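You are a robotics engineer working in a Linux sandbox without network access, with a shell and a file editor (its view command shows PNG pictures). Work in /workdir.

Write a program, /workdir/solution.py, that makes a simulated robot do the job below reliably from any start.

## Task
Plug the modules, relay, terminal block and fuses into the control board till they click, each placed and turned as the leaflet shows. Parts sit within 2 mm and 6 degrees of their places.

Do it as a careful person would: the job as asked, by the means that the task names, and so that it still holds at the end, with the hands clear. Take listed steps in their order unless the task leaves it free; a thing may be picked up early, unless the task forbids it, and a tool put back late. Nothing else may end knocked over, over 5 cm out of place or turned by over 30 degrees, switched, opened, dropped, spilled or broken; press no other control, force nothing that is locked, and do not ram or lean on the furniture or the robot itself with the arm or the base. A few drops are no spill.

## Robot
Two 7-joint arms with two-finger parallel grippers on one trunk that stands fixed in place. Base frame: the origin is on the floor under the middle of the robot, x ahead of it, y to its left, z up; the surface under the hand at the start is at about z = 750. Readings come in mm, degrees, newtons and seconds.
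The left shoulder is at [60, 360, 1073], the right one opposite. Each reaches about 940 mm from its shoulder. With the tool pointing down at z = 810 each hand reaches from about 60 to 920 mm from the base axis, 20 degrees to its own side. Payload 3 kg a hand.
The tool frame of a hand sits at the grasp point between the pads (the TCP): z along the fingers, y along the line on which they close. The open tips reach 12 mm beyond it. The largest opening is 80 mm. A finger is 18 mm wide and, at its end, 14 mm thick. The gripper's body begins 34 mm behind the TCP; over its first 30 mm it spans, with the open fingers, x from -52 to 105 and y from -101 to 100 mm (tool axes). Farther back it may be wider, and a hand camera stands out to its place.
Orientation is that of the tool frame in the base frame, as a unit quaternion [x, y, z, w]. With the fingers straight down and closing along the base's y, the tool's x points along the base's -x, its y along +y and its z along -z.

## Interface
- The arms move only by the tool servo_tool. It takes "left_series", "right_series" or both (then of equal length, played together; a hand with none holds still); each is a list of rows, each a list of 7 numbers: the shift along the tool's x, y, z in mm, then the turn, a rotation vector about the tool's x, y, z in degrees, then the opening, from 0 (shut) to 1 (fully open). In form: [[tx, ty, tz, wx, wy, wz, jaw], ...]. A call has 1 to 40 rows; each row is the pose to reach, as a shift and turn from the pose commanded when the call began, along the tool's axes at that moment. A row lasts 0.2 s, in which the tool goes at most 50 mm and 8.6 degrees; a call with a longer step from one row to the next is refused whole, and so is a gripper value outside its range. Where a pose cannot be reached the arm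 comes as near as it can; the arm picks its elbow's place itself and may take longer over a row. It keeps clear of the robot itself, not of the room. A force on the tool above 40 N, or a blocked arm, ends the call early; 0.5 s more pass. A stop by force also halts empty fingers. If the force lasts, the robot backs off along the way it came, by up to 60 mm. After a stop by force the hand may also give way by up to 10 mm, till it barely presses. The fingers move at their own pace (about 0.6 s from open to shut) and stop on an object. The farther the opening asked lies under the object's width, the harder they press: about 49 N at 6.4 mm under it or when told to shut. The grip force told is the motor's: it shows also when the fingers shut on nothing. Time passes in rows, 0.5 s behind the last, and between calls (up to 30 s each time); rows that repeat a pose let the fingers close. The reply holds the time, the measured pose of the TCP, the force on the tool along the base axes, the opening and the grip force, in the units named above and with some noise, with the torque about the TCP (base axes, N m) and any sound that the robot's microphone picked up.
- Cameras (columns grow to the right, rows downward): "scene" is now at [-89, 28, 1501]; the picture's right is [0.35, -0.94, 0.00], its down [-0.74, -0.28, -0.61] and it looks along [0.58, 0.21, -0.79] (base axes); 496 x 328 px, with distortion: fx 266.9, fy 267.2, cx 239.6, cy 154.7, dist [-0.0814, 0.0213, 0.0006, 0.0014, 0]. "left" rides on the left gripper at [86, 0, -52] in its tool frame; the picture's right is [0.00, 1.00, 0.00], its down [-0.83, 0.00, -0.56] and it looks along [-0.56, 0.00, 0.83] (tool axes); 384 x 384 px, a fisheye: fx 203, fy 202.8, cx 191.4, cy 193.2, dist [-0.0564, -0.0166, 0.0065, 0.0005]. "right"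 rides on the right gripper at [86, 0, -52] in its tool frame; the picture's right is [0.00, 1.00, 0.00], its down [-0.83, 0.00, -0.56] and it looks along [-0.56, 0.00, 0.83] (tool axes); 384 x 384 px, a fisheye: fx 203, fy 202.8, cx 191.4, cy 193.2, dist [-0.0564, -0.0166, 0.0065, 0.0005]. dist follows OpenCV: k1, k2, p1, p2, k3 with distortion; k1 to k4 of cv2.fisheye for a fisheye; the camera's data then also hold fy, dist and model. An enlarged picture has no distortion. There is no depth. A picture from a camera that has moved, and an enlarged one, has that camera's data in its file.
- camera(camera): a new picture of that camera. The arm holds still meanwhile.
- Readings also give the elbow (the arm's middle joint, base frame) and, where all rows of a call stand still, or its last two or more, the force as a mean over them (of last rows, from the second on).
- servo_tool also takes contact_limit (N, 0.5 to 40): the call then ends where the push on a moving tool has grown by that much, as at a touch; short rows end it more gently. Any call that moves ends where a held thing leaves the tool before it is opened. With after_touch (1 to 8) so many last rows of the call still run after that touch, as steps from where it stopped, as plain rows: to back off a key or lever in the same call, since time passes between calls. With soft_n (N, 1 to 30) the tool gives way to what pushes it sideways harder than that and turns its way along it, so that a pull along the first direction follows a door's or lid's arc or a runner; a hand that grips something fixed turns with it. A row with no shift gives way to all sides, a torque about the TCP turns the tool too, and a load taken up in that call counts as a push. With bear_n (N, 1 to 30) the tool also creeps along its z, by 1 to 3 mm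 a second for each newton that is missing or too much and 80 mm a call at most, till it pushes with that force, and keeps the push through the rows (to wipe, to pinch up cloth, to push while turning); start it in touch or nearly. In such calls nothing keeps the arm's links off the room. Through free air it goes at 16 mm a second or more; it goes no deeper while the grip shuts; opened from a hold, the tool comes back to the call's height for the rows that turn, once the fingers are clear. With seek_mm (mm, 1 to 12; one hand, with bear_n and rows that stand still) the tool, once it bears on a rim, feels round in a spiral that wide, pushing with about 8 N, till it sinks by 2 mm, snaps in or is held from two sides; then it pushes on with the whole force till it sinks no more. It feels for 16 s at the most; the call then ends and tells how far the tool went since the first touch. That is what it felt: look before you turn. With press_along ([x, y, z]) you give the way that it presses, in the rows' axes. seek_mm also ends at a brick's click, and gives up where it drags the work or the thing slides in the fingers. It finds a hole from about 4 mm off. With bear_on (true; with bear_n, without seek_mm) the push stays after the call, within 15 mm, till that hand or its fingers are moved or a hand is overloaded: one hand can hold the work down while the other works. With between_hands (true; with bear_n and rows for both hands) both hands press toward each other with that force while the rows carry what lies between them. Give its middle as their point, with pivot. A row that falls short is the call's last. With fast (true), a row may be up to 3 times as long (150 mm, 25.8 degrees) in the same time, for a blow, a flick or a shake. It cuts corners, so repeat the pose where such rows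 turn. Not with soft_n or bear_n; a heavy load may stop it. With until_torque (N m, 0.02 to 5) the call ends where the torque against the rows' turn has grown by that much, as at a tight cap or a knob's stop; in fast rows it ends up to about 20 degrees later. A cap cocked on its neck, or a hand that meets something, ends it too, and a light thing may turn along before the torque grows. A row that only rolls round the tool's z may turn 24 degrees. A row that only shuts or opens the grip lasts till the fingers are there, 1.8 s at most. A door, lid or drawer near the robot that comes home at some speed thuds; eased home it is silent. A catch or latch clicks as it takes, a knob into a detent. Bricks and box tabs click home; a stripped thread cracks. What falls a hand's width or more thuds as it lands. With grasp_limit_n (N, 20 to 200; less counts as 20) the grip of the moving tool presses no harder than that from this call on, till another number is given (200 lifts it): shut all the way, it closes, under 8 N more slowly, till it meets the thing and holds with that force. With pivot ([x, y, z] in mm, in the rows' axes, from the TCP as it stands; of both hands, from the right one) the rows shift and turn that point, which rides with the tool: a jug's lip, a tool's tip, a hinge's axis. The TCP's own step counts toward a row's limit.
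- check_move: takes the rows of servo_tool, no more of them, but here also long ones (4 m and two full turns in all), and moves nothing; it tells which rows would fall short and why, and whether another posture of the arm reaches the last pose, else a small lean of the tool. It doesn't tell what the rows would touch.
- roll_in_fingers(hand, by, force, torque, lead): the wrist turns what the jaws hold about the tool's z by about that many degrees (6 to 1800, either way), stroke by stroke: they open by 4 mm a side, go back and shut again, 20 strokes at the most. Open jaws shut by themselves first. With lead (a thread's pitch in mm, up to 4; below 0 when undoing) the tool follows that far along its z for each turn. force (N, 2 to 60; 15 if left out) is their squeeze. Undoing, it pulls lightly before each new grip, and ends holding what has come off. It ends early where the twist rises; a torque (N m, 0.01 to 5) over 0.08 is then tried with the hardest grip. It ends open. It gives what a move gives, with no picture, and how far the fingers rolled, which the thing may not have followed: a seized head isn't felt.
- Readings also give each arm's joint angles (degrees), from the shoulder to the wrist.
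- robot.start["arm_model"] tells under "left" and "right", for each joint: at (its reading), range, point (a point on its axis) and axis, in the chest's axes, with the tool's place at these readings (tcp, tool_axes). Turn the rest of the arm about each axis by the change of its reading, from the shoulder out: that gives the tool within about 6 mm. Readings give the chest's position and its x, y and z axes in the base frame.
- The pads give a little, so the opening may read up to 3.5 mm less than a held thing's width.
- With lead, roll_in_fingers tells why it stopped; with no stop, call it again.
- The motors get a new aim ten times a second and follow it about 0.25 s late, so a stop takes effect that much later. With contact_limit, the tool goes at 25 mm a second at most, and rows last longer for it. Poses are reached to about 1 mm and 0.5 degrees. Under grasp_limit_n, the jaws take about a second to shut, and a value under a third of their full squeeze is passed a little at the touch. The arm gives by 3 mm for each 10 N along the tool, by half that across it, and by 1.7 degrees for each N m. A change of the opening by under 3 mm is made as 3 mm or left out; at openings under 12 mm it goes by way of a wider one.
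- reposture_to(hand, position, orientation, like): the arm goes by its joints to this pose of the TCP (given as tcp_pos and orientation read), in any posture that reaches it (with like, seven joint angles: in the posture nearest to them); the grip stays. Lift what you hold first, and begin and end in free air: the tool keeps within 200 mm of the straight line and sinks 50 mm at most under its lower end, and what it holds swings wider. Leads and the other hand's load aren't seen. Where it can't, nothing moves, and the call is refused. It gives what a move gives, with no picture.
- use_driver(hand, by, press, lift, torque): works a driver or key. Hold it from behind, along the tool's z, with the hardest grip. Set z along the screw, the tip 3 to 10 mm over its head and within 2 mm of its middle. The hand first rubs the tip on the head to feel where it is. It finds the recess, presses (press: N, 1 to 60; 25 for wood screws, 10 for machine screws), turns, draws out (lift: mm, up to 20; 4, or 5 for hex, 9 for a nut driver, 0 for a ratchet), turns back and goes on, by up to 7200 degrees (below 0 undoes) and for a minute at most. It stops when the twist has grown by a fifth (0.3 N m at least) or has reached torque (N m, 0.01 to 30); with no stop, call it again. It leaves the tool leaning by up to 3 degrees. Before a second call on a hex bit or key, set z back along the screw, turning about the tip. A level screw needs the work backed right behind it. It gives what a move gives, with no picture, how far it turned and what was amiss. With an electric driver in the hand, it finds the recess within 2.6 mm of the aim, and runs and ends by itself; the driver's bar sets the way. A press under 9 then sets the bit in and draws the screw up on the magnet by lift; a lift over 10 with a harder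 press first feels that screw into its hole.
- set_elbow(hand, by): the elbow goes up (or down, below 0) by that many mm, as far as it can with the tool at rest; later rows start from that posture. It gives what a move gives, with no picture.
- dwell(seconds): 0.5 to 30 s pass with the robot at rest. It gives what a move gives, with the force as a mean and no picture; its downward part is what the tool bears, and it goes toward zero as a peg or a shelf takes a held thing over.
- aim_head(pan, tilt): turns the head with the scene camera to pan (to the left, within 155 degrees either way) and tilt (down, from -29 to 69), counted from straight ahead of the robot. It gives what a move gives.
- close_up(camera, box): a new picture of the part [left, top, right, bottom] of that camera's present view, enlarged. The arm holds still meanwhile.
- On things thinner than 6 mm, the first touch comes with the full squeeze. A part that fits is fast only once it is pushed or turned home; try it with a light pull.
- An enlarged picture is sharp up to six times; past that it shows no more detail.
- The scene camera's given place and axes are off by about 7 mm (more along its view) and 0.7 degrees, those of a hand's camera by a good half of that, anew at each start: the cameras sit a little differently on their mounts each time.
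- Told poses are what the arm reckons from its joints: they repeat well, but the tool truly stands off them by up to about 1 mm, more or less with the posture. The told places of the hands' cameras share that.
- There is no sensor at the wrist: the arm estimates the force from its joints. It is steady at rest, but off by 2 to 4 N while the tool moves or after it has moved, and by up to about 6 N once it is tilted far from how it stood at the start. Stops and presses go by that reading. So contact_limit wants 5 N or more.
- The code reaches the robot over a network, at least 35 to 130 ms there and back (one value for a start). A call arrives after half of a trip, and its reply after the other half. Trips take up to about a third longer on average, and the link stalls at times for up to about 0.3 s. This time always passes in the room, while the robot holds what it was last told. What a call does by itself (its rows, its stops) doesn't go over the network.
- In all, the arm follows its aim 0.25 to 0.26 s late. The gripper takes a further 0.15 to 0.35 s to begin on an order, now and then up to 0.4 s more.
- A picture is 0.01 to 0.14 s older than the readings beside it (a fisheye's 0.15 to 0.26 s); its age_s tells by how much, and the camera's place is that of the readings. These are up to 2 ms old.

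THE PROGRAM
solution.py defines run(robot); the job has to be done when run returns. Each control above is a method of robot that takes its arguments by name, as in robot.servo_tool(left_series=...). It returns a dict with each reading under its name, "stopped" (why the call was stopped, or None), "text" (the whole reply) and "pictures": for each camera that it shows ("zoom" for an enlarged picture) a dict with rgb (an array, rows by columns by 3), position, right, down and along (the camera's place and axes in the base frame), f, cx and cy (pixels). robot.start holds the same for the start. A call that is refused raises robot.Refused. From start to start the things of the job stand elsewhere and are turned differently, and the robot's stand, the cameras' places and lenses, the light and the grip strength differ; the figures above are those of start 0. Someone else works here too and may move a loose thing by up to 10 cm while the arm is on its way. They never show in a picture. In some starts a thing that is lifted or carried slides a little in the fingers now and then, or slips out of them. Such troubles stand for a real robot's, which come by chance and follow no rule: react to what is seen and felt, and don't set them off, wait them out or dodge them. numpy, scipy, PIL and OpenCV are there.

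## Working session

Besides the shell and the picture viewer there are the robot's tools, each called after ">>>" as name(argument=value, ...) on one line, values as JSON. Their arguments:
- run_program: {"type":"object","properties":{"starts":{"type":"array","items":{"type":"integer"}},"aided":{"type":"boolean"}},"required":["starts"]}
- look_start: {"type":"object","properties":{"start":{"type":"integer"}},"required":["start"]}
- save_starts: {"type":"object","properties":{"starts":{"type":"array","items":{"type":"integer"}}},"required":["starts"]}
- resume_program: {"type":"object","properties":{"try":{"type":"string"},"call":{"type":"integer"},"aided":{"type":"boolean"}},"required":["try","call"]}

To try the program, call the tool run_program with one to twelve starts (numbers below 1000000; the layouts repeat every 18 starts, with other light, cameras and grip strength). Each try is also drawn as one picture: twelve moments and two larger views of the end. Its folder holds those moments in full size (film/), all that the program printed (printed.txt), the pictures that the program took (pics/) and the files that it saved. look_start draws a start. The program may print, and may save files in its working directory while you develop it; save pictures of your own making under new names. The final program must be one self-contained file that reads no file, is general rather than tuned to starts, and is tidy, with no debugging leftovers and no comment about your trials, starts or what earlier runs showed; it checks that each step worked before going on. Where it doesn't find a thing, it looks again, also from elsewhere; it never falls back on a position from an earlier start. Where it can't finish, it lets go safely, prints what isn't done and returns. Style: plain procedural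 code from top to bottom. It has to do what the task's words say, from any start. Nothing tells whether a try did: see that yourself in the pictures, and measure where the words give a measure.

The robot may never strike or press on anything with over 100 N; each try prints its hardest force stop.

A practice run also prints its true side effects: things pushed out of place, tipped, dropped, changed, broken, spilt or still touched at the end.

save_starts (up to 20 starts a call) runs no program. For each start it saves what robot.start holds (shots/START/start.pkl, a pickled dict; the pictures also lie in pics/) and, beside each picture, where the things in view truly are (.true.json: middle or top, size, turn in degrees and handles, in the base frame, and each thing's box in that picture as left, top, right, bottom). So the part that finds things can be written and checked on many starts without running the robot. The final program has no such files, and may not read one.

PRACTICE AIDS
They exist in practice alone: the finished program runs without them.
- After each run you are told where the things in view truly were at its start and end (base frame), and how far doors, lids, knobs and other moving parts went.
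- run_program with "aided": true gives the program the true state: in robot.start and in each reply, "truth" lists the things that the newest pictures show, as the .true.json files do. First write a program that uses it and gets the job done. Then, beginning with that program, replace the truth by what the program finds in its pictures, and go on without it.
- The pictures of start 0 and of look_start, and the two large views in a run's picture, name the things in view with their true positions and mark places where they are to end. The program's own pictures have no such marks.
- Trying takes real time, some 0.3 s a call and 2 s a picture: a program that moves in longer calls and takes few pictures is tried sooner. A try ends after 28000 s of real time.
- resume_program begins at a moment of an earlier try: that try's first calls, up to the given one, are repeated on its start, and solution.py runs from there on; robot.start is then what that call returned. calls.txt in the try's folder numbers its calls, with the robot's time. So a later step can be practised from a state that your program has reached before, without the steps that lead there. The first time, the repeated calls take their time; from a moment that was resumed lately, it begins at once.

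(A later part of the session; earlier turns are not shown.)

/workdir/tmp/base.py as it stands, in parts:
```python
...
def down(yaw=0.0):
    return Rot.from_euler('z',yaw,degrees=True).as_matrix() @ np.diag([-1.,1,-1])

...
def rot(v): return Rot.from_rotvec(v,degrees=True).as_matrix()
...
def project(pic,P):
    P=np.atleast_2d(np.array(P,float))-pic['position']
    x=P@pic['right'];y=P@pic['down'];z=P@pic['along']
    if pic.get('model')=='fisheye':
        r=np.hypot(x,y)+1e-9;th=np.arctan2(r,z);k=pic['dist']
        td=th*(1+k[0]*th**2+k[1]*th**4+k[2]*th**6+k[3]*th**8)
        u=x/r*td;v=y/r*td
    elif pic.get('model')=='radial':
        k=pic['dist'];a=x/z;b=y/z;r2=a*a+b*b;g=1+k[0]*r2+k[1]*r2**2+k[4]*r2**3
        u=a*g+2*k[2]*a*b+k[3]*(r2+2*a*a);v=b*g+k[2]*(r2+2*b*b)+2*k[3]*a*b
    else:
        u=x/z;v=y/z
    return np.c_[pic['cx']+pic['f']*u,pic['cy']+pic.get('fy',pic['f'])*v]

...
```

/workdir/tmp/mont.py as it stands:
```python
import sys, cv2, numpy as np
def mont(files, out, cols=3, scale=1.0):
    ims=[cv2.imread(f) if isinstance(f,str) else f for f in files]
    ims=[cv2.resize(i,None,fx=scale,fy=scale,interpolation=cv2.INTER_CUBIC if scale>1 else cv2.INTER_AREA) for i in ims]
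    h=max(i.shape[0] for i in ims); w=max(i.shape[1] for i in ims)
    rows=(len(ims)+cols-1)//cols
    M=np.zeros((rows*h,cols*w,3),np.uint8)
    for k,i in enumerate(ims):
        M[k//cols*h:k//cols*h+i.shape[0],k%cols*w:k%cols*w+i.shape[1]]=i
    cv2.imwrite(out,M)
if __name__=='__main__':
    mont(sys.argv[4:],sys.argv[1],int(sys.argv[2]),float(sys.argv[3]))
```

View /workdir/tmp/a.png

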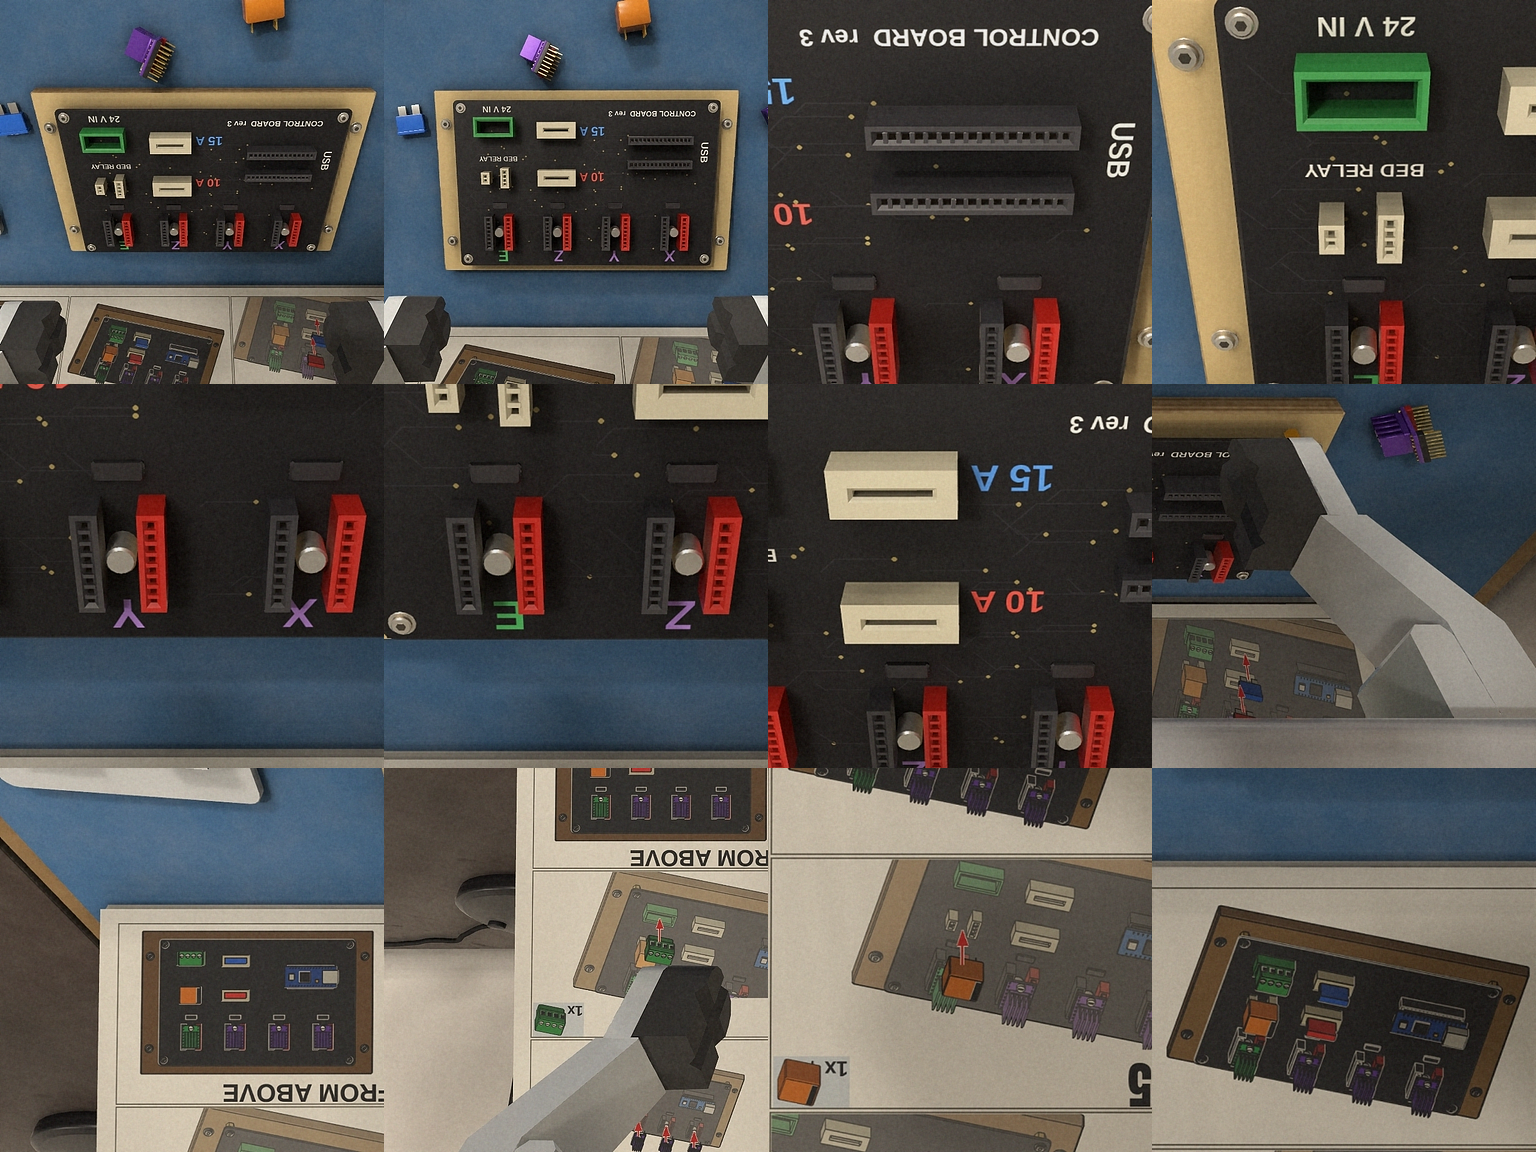

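```bash
cd /workdir; python3 - <<'E'
import cv2,glob,sys
sys.path.insert(0,'tmp'); from mont import mont
L=sorted(glob.glob('runs/007_start8/pics/*_zoom.png'))
a=cv2.imread(L[29])[150:320,130:384]; b=cv2.imread(L[32])[125:360,10:384]; c=cv2.imread(L[30])[100:280,130:384]
f=lambda i,s:cv2.resize(cv2.rotate(i,cv2.ROTATE_180),None,fx=s,fy=s,interpolation=cv2.INTER_CUBIC)
mont([f(a,3),f(b,2.05),f(c,3)],'tmp/a.png',2)
E
```

```text
(no output)
```

View /workdir/tmp/a.png

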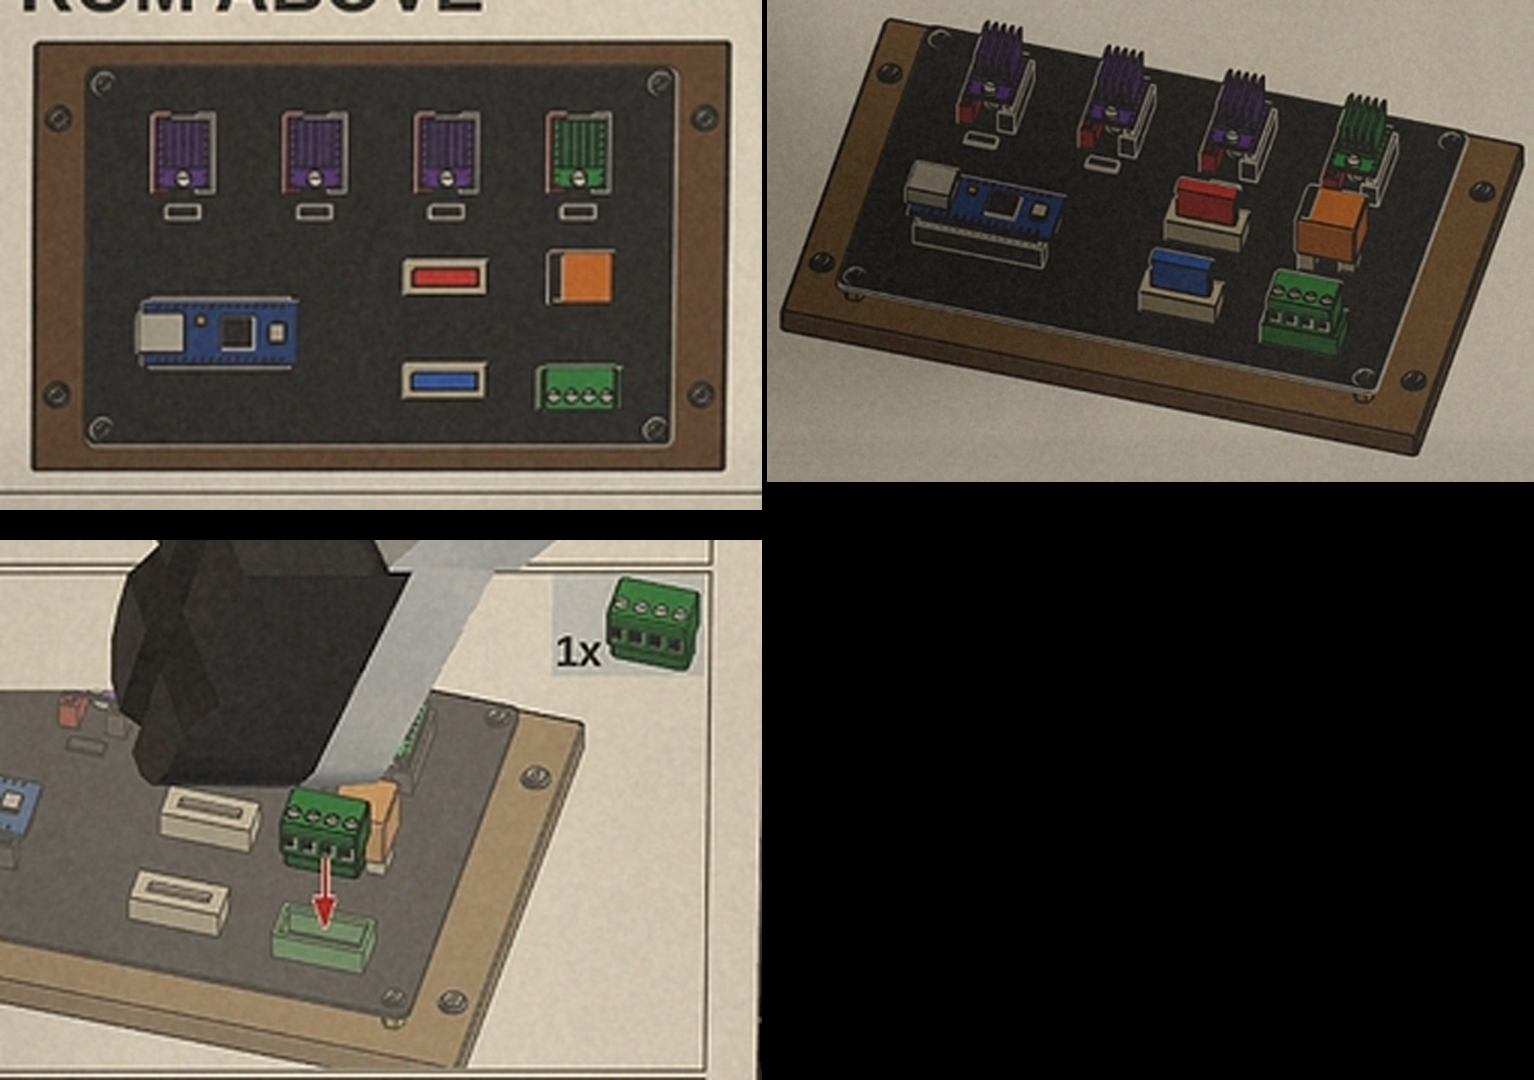

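```bash
cd /workdir
cat > tmp/ortho.py <<'E'
import pickle,sys,numpy as np,cv2
sys.path.insert(0,'/workdir/tmp')
from base import *
L=pickle.load(open('/workdir/runs/007_start8/log.pkl','rb'))
for i,l in enumerate(L): print(i,l['tag'],l['pic']['position'],round(l['pic']['f']),end=' | ')
# triangulate by SIFT: bundle hand-eye
from scipy.optimize import least_squares
V=[l for l in L if l['tag']=='board' or l['tag'].startswith('sock')]
def ortho(pic,z,c,half=(100,65),s=7):
    X,Y=np.meshgrid(np.arange(-half[0],half[0],1/s),np.arange(half[1],-half[1],-1/s))
    P=np.c_[c[0]+Y.ravel(),c[1]-X.ravel(),np.full(X.size,z)]
    uv=project(pic,P).astype(np.float32)
    return cv2.remap(pic['rgb'][...,::-1],uv[:,0].reshape(X.shape),uv[:,1].reshape(X.shape),cv2.INTER_CUBIC)
im=ortho(L[1]['pic'],775,(502,325),s=7)
im=np.clip(255*(im/255.)**0.7,0,255).astype(np.uint8)
for x in range(-100,100,10):
    cv2.line(im,((x+100)*7,0),((x+100)*7,12),(0,255,255)); cv2.putText(im,str(x),((x+100)*7,24),0,0.4,(0,255,255))
for y in range(-60,65,10):
    cv2.line(im,(0,(65-y)*7),(12,(65-y)*7),(0,255,255)); cv2.putText(im,str(y),(14,(65-y)*7),0,0.4,(0,255,255))
cv2.imwrite('/workdir/tmp/a.png',im)
E
python3 tmp/ortho.py
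```

```text
0 board [372.2 325.2 959.8] 361 | 1 board [464.2 325.6 997. ] 361 | 2 board [372.7 260.1 948.3] 361 | 3 board [457.4 204.3 960.6] 360 | 4 board [436.1 436.5 960.7] 361 | 5 board [502.7 363.3 997.9] 360 | 6 board [565.5 438.  959.2] 360 | 7 board [556.2 347.9 992.4] 360 | 8 sock0 [486.7 459.9 893.9] 740 | 9 sock1 [487.2 354.8 893.6] 740 | 10 sock2 [537.  450.2 893.8] 739 | 11 sock3 [536.6 373.8 894.4] 741 | 12 sock4 [487.3 410.1 893.9] 740 | 13 sock0 [402.4 375.4 893.2] 741 | 14 sock1 [402.1 270.6 894.4] 740 | 15 sock2 [452.5 365.2 893.2] 739 | 16 sock3 [452.3 290.  894.2] 741 | 17 sock4 [403.3 325.5 894.3] 740 | 18 sock0 [464.  293.3 893.4] 739 | 19 sock1 [465.5 188.5 893.9] 741 | 20 sock2 [514.5 283.7 893.6] 739 | 21 sock3 [515.2 208.7 894.7] 741 | 22 sock4 [464.9 243.5 894.1] 740 | 23 finger [264.7 294.4 911.6] 555 | 24 finger [264.7 294.4 911.6] 546 | 25 finger [266.1 295.7 912.3] 651 | 26 finger [266.1 295.7 912.3] 644 | 27 finger [265.2 295.5 911.5] 691 | 28 finger [265.2 295.5 911.5] 686 | 29 leaf [411.6 284.7 950.8] 568 | 30 leaf [411.7 284.8 950.7] 519 | 31 leaf [411.7 285.  950.8] 781 | 32 leaf [411.8 284.8 950.7] 809 | 
```

View /workdir/tmp/a.png

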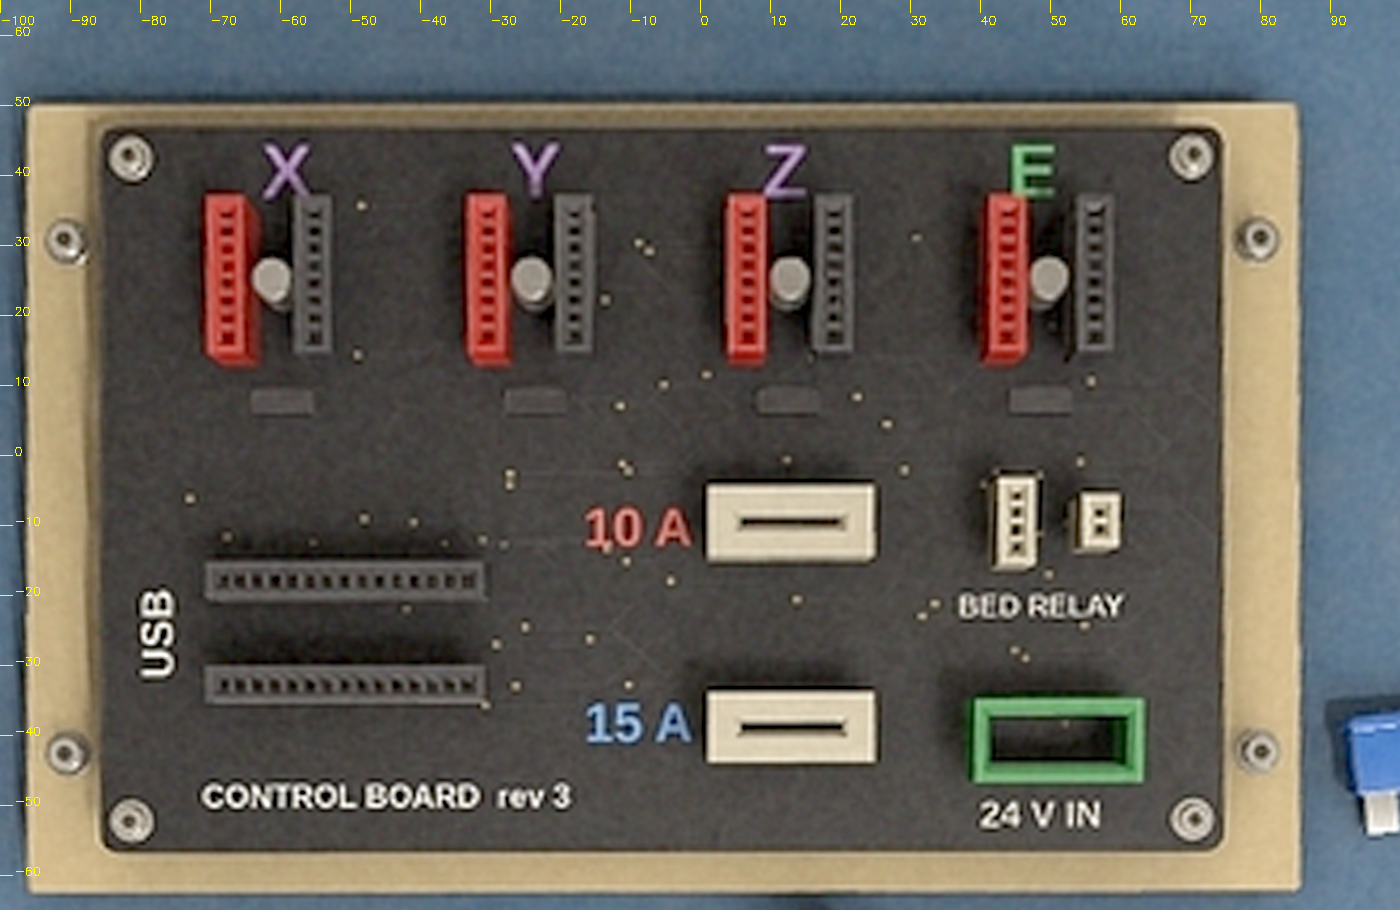

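```bash
cd /workdir; cat > tmp/geo.py <<'E'
"""dev-only geometry measuring tools"""
import numpy as np, cv2, pickle, itertools
from scipy.spatial.transform import Rotation as Rot
from scipy.optimize import least_squares
from base import project, down, rot
def edges_of(blocks):
    E=[]
    for n,(c,s,stuff,b) in enumerate(blocks):
        c=np.array(c,float);h=np.array(s,float)/2; I=np.eye(3)
        for k in range(3):
            i,j=(k+1)%3,(k+2)%3
            for si in(-1,1):
                for sj in(-1,1):
                    A,B=si*I[i],sj*I[j]; m=c+A*h[i]+B*h[j]; d=I[k]*(h[k]-b)
                    if b: 
                        C=(A+B)/2**.5
                        E+= [(m-B*b,d,A,C,n),(m-A*b,d,B,C,n)]
                    else: E.append((m,d,A,B,n))
    return [np.array(x) for x in zip(*E)]
def sample(blocks,spacing,layout=None):
    M,D,A,B,O=edges_of(blocks)
    if layout is None:
        n=(np.linalg.norm(D,axis=1)*2/spacing).astype(int)
        idx=np.repeat(np.arange(len(n)),n); t=np.concatenate([(np.arange(k)+.5)/k*2-1 for k in n if k])
        layout=(idx,t)
    idx,t=layout
    return dict(P=M[idx]+D[idx]*t[:,None],T=D[idx]/np.linalg.norm(D[idx],axis=1)[:,None],A=A[idx],B=B[idx],O=O[idx],layout=layout,
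      lo=np.array([np.array(b[0])-np.array(b[1])/2 for b in blocks]),hi=np.array([np.array(b[0])+np.array(b[1])/2 for b in blocks]))
def hits(P,eye,lo,hi):
    d=eye-P; d=np.where(abs(d)<1e-9,1e-9,d)
    a=(lo[None]-P[:,None])/d[:,None]; b=(hi[None]-P[:,None])/d[:,None]
    near=np.minimum(a,b).max(2); far=np.maximum(a,b).min(2)
    return (far>np.maximum(near,1e-4))&(near<1)
def finger_boxes(gap):
    g=gap/2; B=[]
    for s in(-1,1):
        for y0,y1,z0,z1,w in((g-1,g+16,-9,13,10.5),(g+7,g+22,-17,-7,11),(g+12,g+29,-36,-16,12),(g+8,g+29,-36,-23,12)):
            B.append(([-w,min(s*y0,s*y1),z0],[w,max(s*y0,s*y1),z1]))
    B.append(([-24,-104,-100],[24,104,-33]))
    return np.array([b[0] for b in B]),np.array([b[1] for b in B])
def visible(m,R,t,pic,hand=None,sil=False):
    eye=R.T@(pic['position']-t); v=eye-m['P']; v/=np.linalg.norm(v,axis=1)[:,None]
    a=(v*m['A']).sum(1); b=(v*m['B']).sum(1)
    ok=(a>0)|(b>0)
    if sil: ok&=~((a>0)&(b>0))
    idx=np.nonzero(ok)[0]
    H=hits(m['P'][idx],eye,m['lo']-0.01,m['hi']+0.01); H[np.arange(len(idx)),m['O'][idx]]=False
    P=m['P'][idx]+v[idx]*0.1
    H=hits(P,eye,m['lo'],m['hi']); H[np.arange(len(idx)),m['O'][idx]]=False
    idx=idx[~H.any(1)]
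    W=m['P'][idx]@R.T+t
    if hand is not None:
        p,Rh,gap=hand; lo,hi=finger_boxes(gap)
        k=~hits((W-p)@Rh,Rh.T@(pic['position']-p),lo,hi).any(1); idx=idx[k];W=W[k]
    uv=project(pic,W); h,w=pic['rgb'].shape[:2]
    k=(uv[:,0]>3)&(uv[:,0]<w-4)&(uv[:,1]>3)&(uv[:,1]<h-4)
    return idx[k],((a>0)^(b>0))[idx[k]]
def match(m,R,t,pic,L,hand=None,sil=False,gmin=3):
    idx,s=visible(m,R,t,pic,hand,sil)
    W=m['P'][idx]@R.T+t; uv=project(pic,W); tn=project(pic,W+m['T'][idx]@R.T*.1)-uv; tn/=np.linalg.norm(tn,axis=1)[:,None]; n=np.c_[-tn[:,1],tn[:,0]]
    S=np.arange(-L-1.5,L+1.6,0.5); img=pic['rgb'].astype(np.float32); prof=0
    for q in(-2,-1,0,1,2):
        g=(uv[:,None]+n[:,None]*S[None,:,None]+tn[:,None]*q).astype(np.float32)
        prof=prof+cv2.remap(img,g[...,0],g[...,1],cv2.INTER_CUBIC,borderMode=cv2.BORDER_REPLICATE)/5
    G=np.linalg.norm(prof[:,2:]-prof[:,:-2],axis=2); S=S[1:-1]
    pk=(G[:,1:-1]>=G[:,2:])&(G[:,1:-1]>G[:,:-2])
    sc=np.where(pk,np.minimum(G[:,1:-1],40+.1*G[:,1:-1])*np.exp(-.5*(S[1:-1]/(.6*L))**2),0); j=sc.argmax(1)+1; r=np.arange(len(j))
    a,b,c=G[r,j-1],G[r,j],G[r,j+1]; off=S[j]+.5*.5*(a-c)/np.minimum(a-2*b+c,-1e-6)
    ok=(sc.max(1)>0)&(b>gmin)
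    return idx[ok],(uv+n*off[:,None])[ok],n[ok],np.minimum(b/20,1)[ok]
def campic(l,he):
    """camera with mount correction he=(dx,dy,dz,rx,ry,rz) in the tool frame"""
    pic=dict(l['pic']); Rt=l['pose'][1]
    pic['position']=pic['position']+Rt@he[:3]; Q=Rt@rot(he[3:6])@Rt.T
    for k in('right','down','along'): pic[k]=Q@pic[k]
    return pic
def draw(m,R,t,pic,hand=None,s=2,gam=0.75):
    idx,sl=visible(m,R,t,pic,hand); uv=project(pic,m['P'][idx]@R.T+t)
    im=cv2.resize((255*(pic['rgb'][...,::-1]/255.)**gam).astype(np.uint8),None,fx=s,fy=s,interpolation=cv2.INTER_CUBIC)
    for (u,v),q in zip(uv,sl): cv2.circle(im,(int(((u+.5)*s-.5)*16),int(((v+.5)*s-.5)*16)),14,(0,255,255) if q else (255,255,0),-1,cv2.LINE_AA,4)
    return im
E
cat > tmp/fitboard.py <<'E'
import sys; sys.path.insert(0,'/workdir/tmp')
from geo import *
from mont import mont
P0=dict(dp=38,dy=33,drow=12.7,dl=23.2,dw=5.4,dh=8.5,px=-46.4,py=-20,prow=15.24,pl=41,fx=19,fy1=-3.6,fy2=-33.6,fl=24.6,fw=11,fh=9,
 tx=57.8,ty=-35.7,tl=25.5,tw=12,th=9,r1x=51.9,r2x=64,ry=-3.6,r1l=13,r2l=8,rw=5.4,rh=8.5,bl=170,bw=110,wl=196,ww=122,wz=-6,wt=8,sl=16.5,sw=2.6,gl=21,gw=8,bx=0,by=0,wx=0,wy=0)
def blocks(p):
    B=[]
    for k in range(4):
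        for s in(-1,1): B.append((((k-1.5)*p['dp']+s*p['drow']/2,p['dy'],p['dh']/2),(p['dw'],p['dl'],p['dh']),'r',0))
    for s in(-1,1): B.append(((p['px'],p['py']+s*p['prow']/2,p['dh']/2),(p['pl'],p['dw'],p['dh']),'k',0))
    for y in(p['fy1'],p['fy2']):
        B.append(((p['fx'],y,p['fh']/2),(p['fl'],p['fw'],p['fh']),'c',0))
        B.append(((p['fx'],y,p['fh']),(p['sl'],p['sw'],.002),'c',0))
    B.append(((p['tx'],p['ty'],p['th']/2),(p['tl'],p['tw'],p['th']),'g',0))
    B.append(((p['tx'],p['ty'],p['th']),(p['gl'],p['gw'],.002),'g',0))
    B.append(((p['r1x'],p['ry'],p['rh']/2),(p['rw'],p['r1l'],p['rh']),'c',0))
    B.append(((p['r2x'],p['ry'],p['rh']/2),(p['rw'],p['r2l'],p['rh']),'c',0))
    B.append(((p['bx'],p['by'],-.8),(p['bl'],p['bw'],1.6),'k',0))
    B.append(((p['wx'],p['wy'],p['wz']-p['wt']/2),(p['wl'],p['ww'],p['wt']),'w',0))
    return B
if __name__=='__main__':
    L=[l for l in pickle.load(open('/workdir/runs/007_start8/log.pkl','rb')) if l['tag']=='board' or l['tag'].startswith('sock')]
    R0=rot([0,0,-90]); t0=np.array([496,330.3,761.])
    p=dict(P0); m=sample(blocks(p),1.5)
    # per view free pose first
    poses=[]
    def fit1(l,R,t,Ls,he=np.zeros(6)):
        pic=campic(l,he)
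        for Lr in Ls:
            idx,q,n,w=match(m,R,t,pic,Lr*pic['f']/360,(*l['pose'],l['gap']),gmin=10)
            f=lambda x:np.r_[w*((project(pic,m['P'][idx]@(rot(x[3:])@R).T+t+x[:3])-q)*n).sum(1),x*[.5,.5,1,2,2,2]]
            x=least_squares(f,np.zeros(6),loss='cauchy',f_scale=Lr/3).x; R=rot(x[3:])@R;t=t+x[:3]
        return R,t
    ims=[]
    for l in L[:8]:
        R,t=fit1(l,R0,t0,(14,12,10,8,6,5,4,3,2))
        print(t.round(1),Rot.from_matrix(R@R0.T).as_rotvec(degrees=True).round(2)); poses.append((R,t))
        ims.append(draw(m,R,t,l['pic'],s=1))
    mont(ims,'/workdir/tmp/a.png',4)
    pickle.dump(poses,open('/workdir/tmp/bp.pkl','wb'))
E
time python3 tmp/fitboard.py
```

```text
[500.6 331.1 763.4] [ 0.12 -0.91  0.07]
[497.5 330.7 761.6] [-0.06 -3.02  0.07]
[495.8 332.6 765. ] [-1.6  -4.46 -1.8 ]
[497.4 334.9 762.1] [-0.85 -2.96 -0.25]
[499.8 332.6 765.1] [-1.06  0.71 -0.04]
[496.8 329.2 763.6] [ 0.3  -4.52 -0.02]
[496.  332.2 767.3] [-0.8  -4.23  0.66]
[496.  329.7 766.2] [ 0.66 -4.4  -0.1 ]
real	0m3.556s
user	0m6.663s
sys	0m0.132s
```

View /workdir/tmp/a.png

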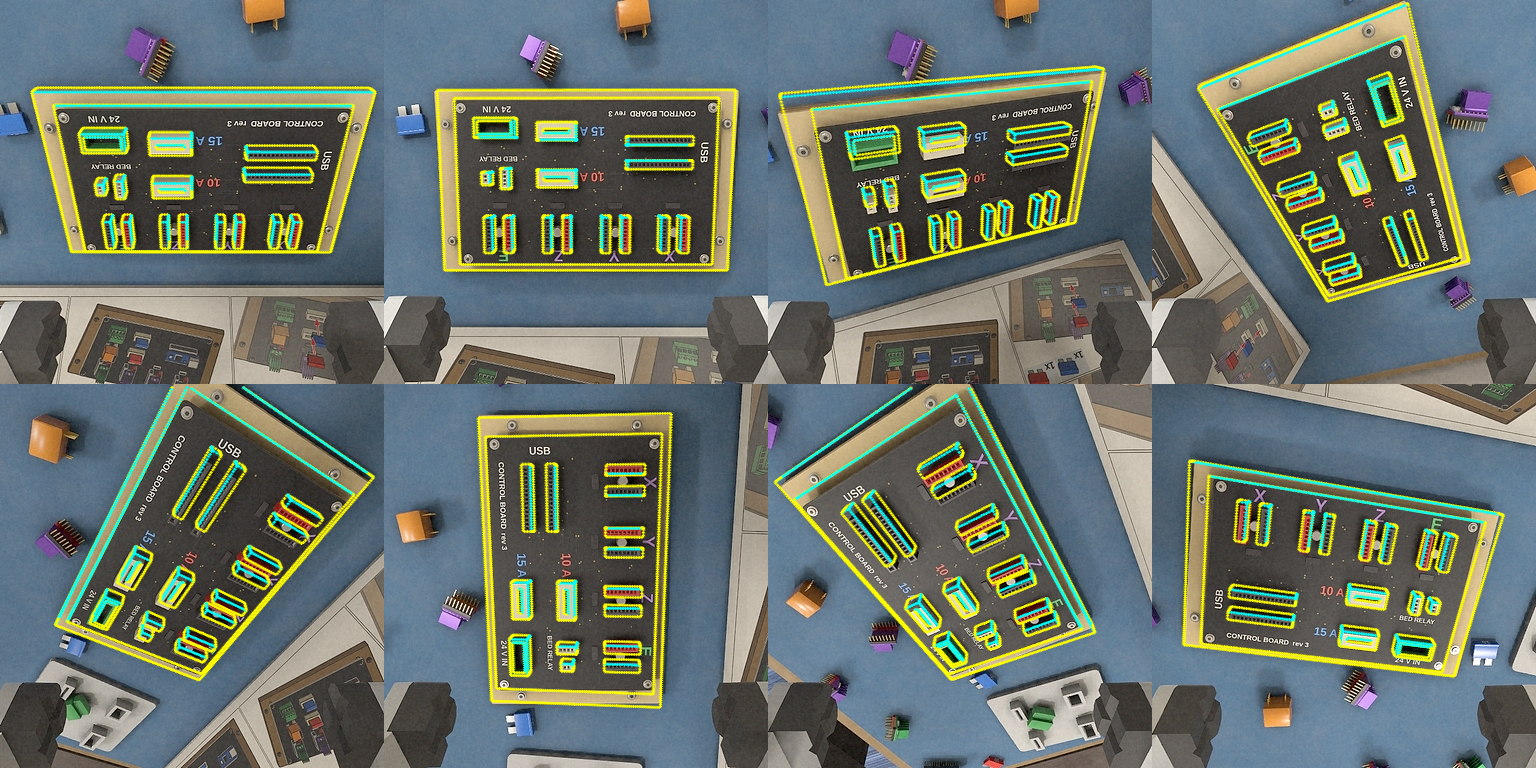

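```bash
cd /workdir; cat > tmp/cols.py <<'E'
import sys; sys.path.insert(0,'/workdir/tmp')
from geo import *
import json
for s in range(18):
    d=pickle.load(open(f'/workdir/shots/{s}/start.pkl','rb'))
    out=[]
    for c in('scene','left','right'):
        im=d['pictures'][c]['rgb']; hsv=cv2.cvtColor(im,cv2.COLOR_RGB2HSV_FULL).astype(float)
        T=[t for cc in('scene','left','right') for t in json.load(open(f'/workdir/shots/{s}/pics/000_{cc}.true.json'))['things'] if t['name']=='parts holder'][0]
        X,Y=np.meshgrid(np.arange(-150,100,5),np.arange(-60,380,5)); P=np.c_[X.ravel()+T['centre'][0],Y.ravel()+T['centre'][1],np.full(X.size,752)]
        uv=project(d['pictures'][c],P).round().astype(int); k=(uv[:,0]>=0)&(uv[:,0]<im.shape[1])&(uv[:,1]>=0)&(uv[:,1]<im.shape[0]); uv=uv[k]
        px=im[uv[:,1],uv[:,0]].astype(float); k=(px[:,2]>1.3*px[:,0])&(px[:,2]>px[:,1])&(px[:,2]>40)
        m=np.median(px[k],0) if k.sum()>50 else np.zeros(3)+1
        out.append('%s %3d %3d %3d (%.2f %.2f)'%(c[0],*m,m[0]/m[1],m[2]/m[1]))
    print(s,' | '.join(out), round(d['pictures']['left']['f']), round(d['pictures']['right']['f']),round(d['pictures']['scene']['f']), end=' ')
    p=d['left_tcp_pos'];R=Rot.from_quat(d['left_orientation']).as_matrix(); print((R.T@(d['pictures']['left']['position']-p)).round(1),(R.T@d['pictures']['left']['along']).round(3))
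E
python3 tmp/cols.py
```

```text
0 s  61  80  96 (0.76 1.20) | l  67  93 114 (0.72 1.23) | r  60  80  96 (0.75 1.20) 203 203 267 [ 86.6  -0.2 -51.6] [-0.563  0.001  0.826]
1 s  55  71  85 (0.77 1.20) | l  53  72  89 (0.74 1.24) | r  57  79  97 (0.72 1.23) 203 203 248 [ 86.8  -0.4 -51.9] [-0.563  0.001  0.827]
2 s  44  56  65 (0.79 1.16) | l  49  61  69 (0.80 1.13) | r  60  81  95 (0.74 1.17) 203 203 226 [ 86.2  -0.1 -51.8] [-0.563 -0.     0.826]
3 s  54  78 100 (0.69 1.28) | l  66  91 113 (0.73 1.24) | r  59  85 109 (0.69 1.28) 203 203 250 [ 86.8   0.3 -51.7] [-0.561  0.002  0.828]
4 s  65  87 106 (0.75 1.22) | l  61  85 103 (0.72 1.21) | r  80 108 130 (0.74 1.20) 203 203 280 [ 85.8  -0.  -51.9] [-0.562  0.     0.827]
5 s  54  72  91 (0.75 1.26) | l  60  74  92 (0.81 1.24) | r  57  76  95 (0.75 1.26) 203 203 237 [ 86.3  -0.6 -51.9] [-0.563 -0.001  0.827]
6 s  63  84 101 (0.75 1.20) | l  64  82  96 (0.78 1.17) | r  58  80  96 (0.72 1.20) 203 203 242 [ 85.8  -0.1 -51.9] [-0.561  0.001  0.828]
7 s  59  90 118 (0.66 1.31) | l  67  90 112 (0.74 1.24) | r  62  88 113 (0.70 1.28) 203 203 276 [ 86.4  -0.5 -51.7] [-0.563 -0.001  0.827]
8 s  70  87 104 (0.80 1.20) | l  50  68  85 (0.74 1.25) | r  66  92 113 (0.72 1.23) 203 203 274 [ 86.4   0.3 -51.9] [-0.562  0.001  0.827]
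9 s  40  53  65 (0.75 1.23) | l  56  74  88 (0.76 1.20) | r  65  86 106 (0.76 1.23) 203 203 218 [ 86.2  -0.4 -51.8] [-0.563 -0.002  0.826]
10 s  52  73  93 (0.71 1.27) | l  70  94 114 (0.74 1.21) | r  66  92 114 (0.72 1.24) 203 203 242 [ 86.7  -0.1 -51.8] [-0.561 -0.     0.828]
11 s  55  74  92 (0.74 1.24) | l  54  71  86 (0.76 1.21) | r  68  91 111 (0.75 1.22) 203 203 220 [ 86.7   0.3 -51.6] [-0.561  0.     0.828]
12 s  53  70  83 (0.76 1.19) | l  58  80  98 (0.72 1.23) | r  52  72  89 (0.72 1.24) 203 203 225 [ 86.4  -0.1 -51.7] [-0.564 -0.001  0.826]
13 s  56  73  87 (0.77 1.19) | l  65  85 102 (0.76 1.20) | r  66  89 108 (0.74 1.21) 203 203 215 [ 86.1  -0.3 -51.8] [-0.562  0.001  0.827]
14 s  58  81 106 (0.72 1.31) | l  62  84 109 (0.74 1.30) | r  77 104 135 (0.74 1.30) 203 203 280 [ 85.    0.1 -50.2] [-0.562 -0.     0.827]
15 s  51  69  89 (0.74 1.29) | l  48  67  91 (0.72 1.36) | r  43  59  78 (0.73 1.32) 203 203 255 [ 85.9  -0.1 -52. ] [-0.563  0.002  0.826]
16 s  54  73  87 (0.74 1.19) | l  46  65  81 (0.71 1.25) | r  53  71  84 (0.75 1.18) 203 203 253 [ 86.2   0.7 -52. ] [-0.561 -0.002  0.828]
17 s  54  72  85 (0.75 1.19) | l  67  81  92 (0.83 1.14) | r  59  85 105 (0.69 1.24) 203 203 219 [ 86.8  -0.6 -51.7] [-0.563  0.001  0.827]
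```

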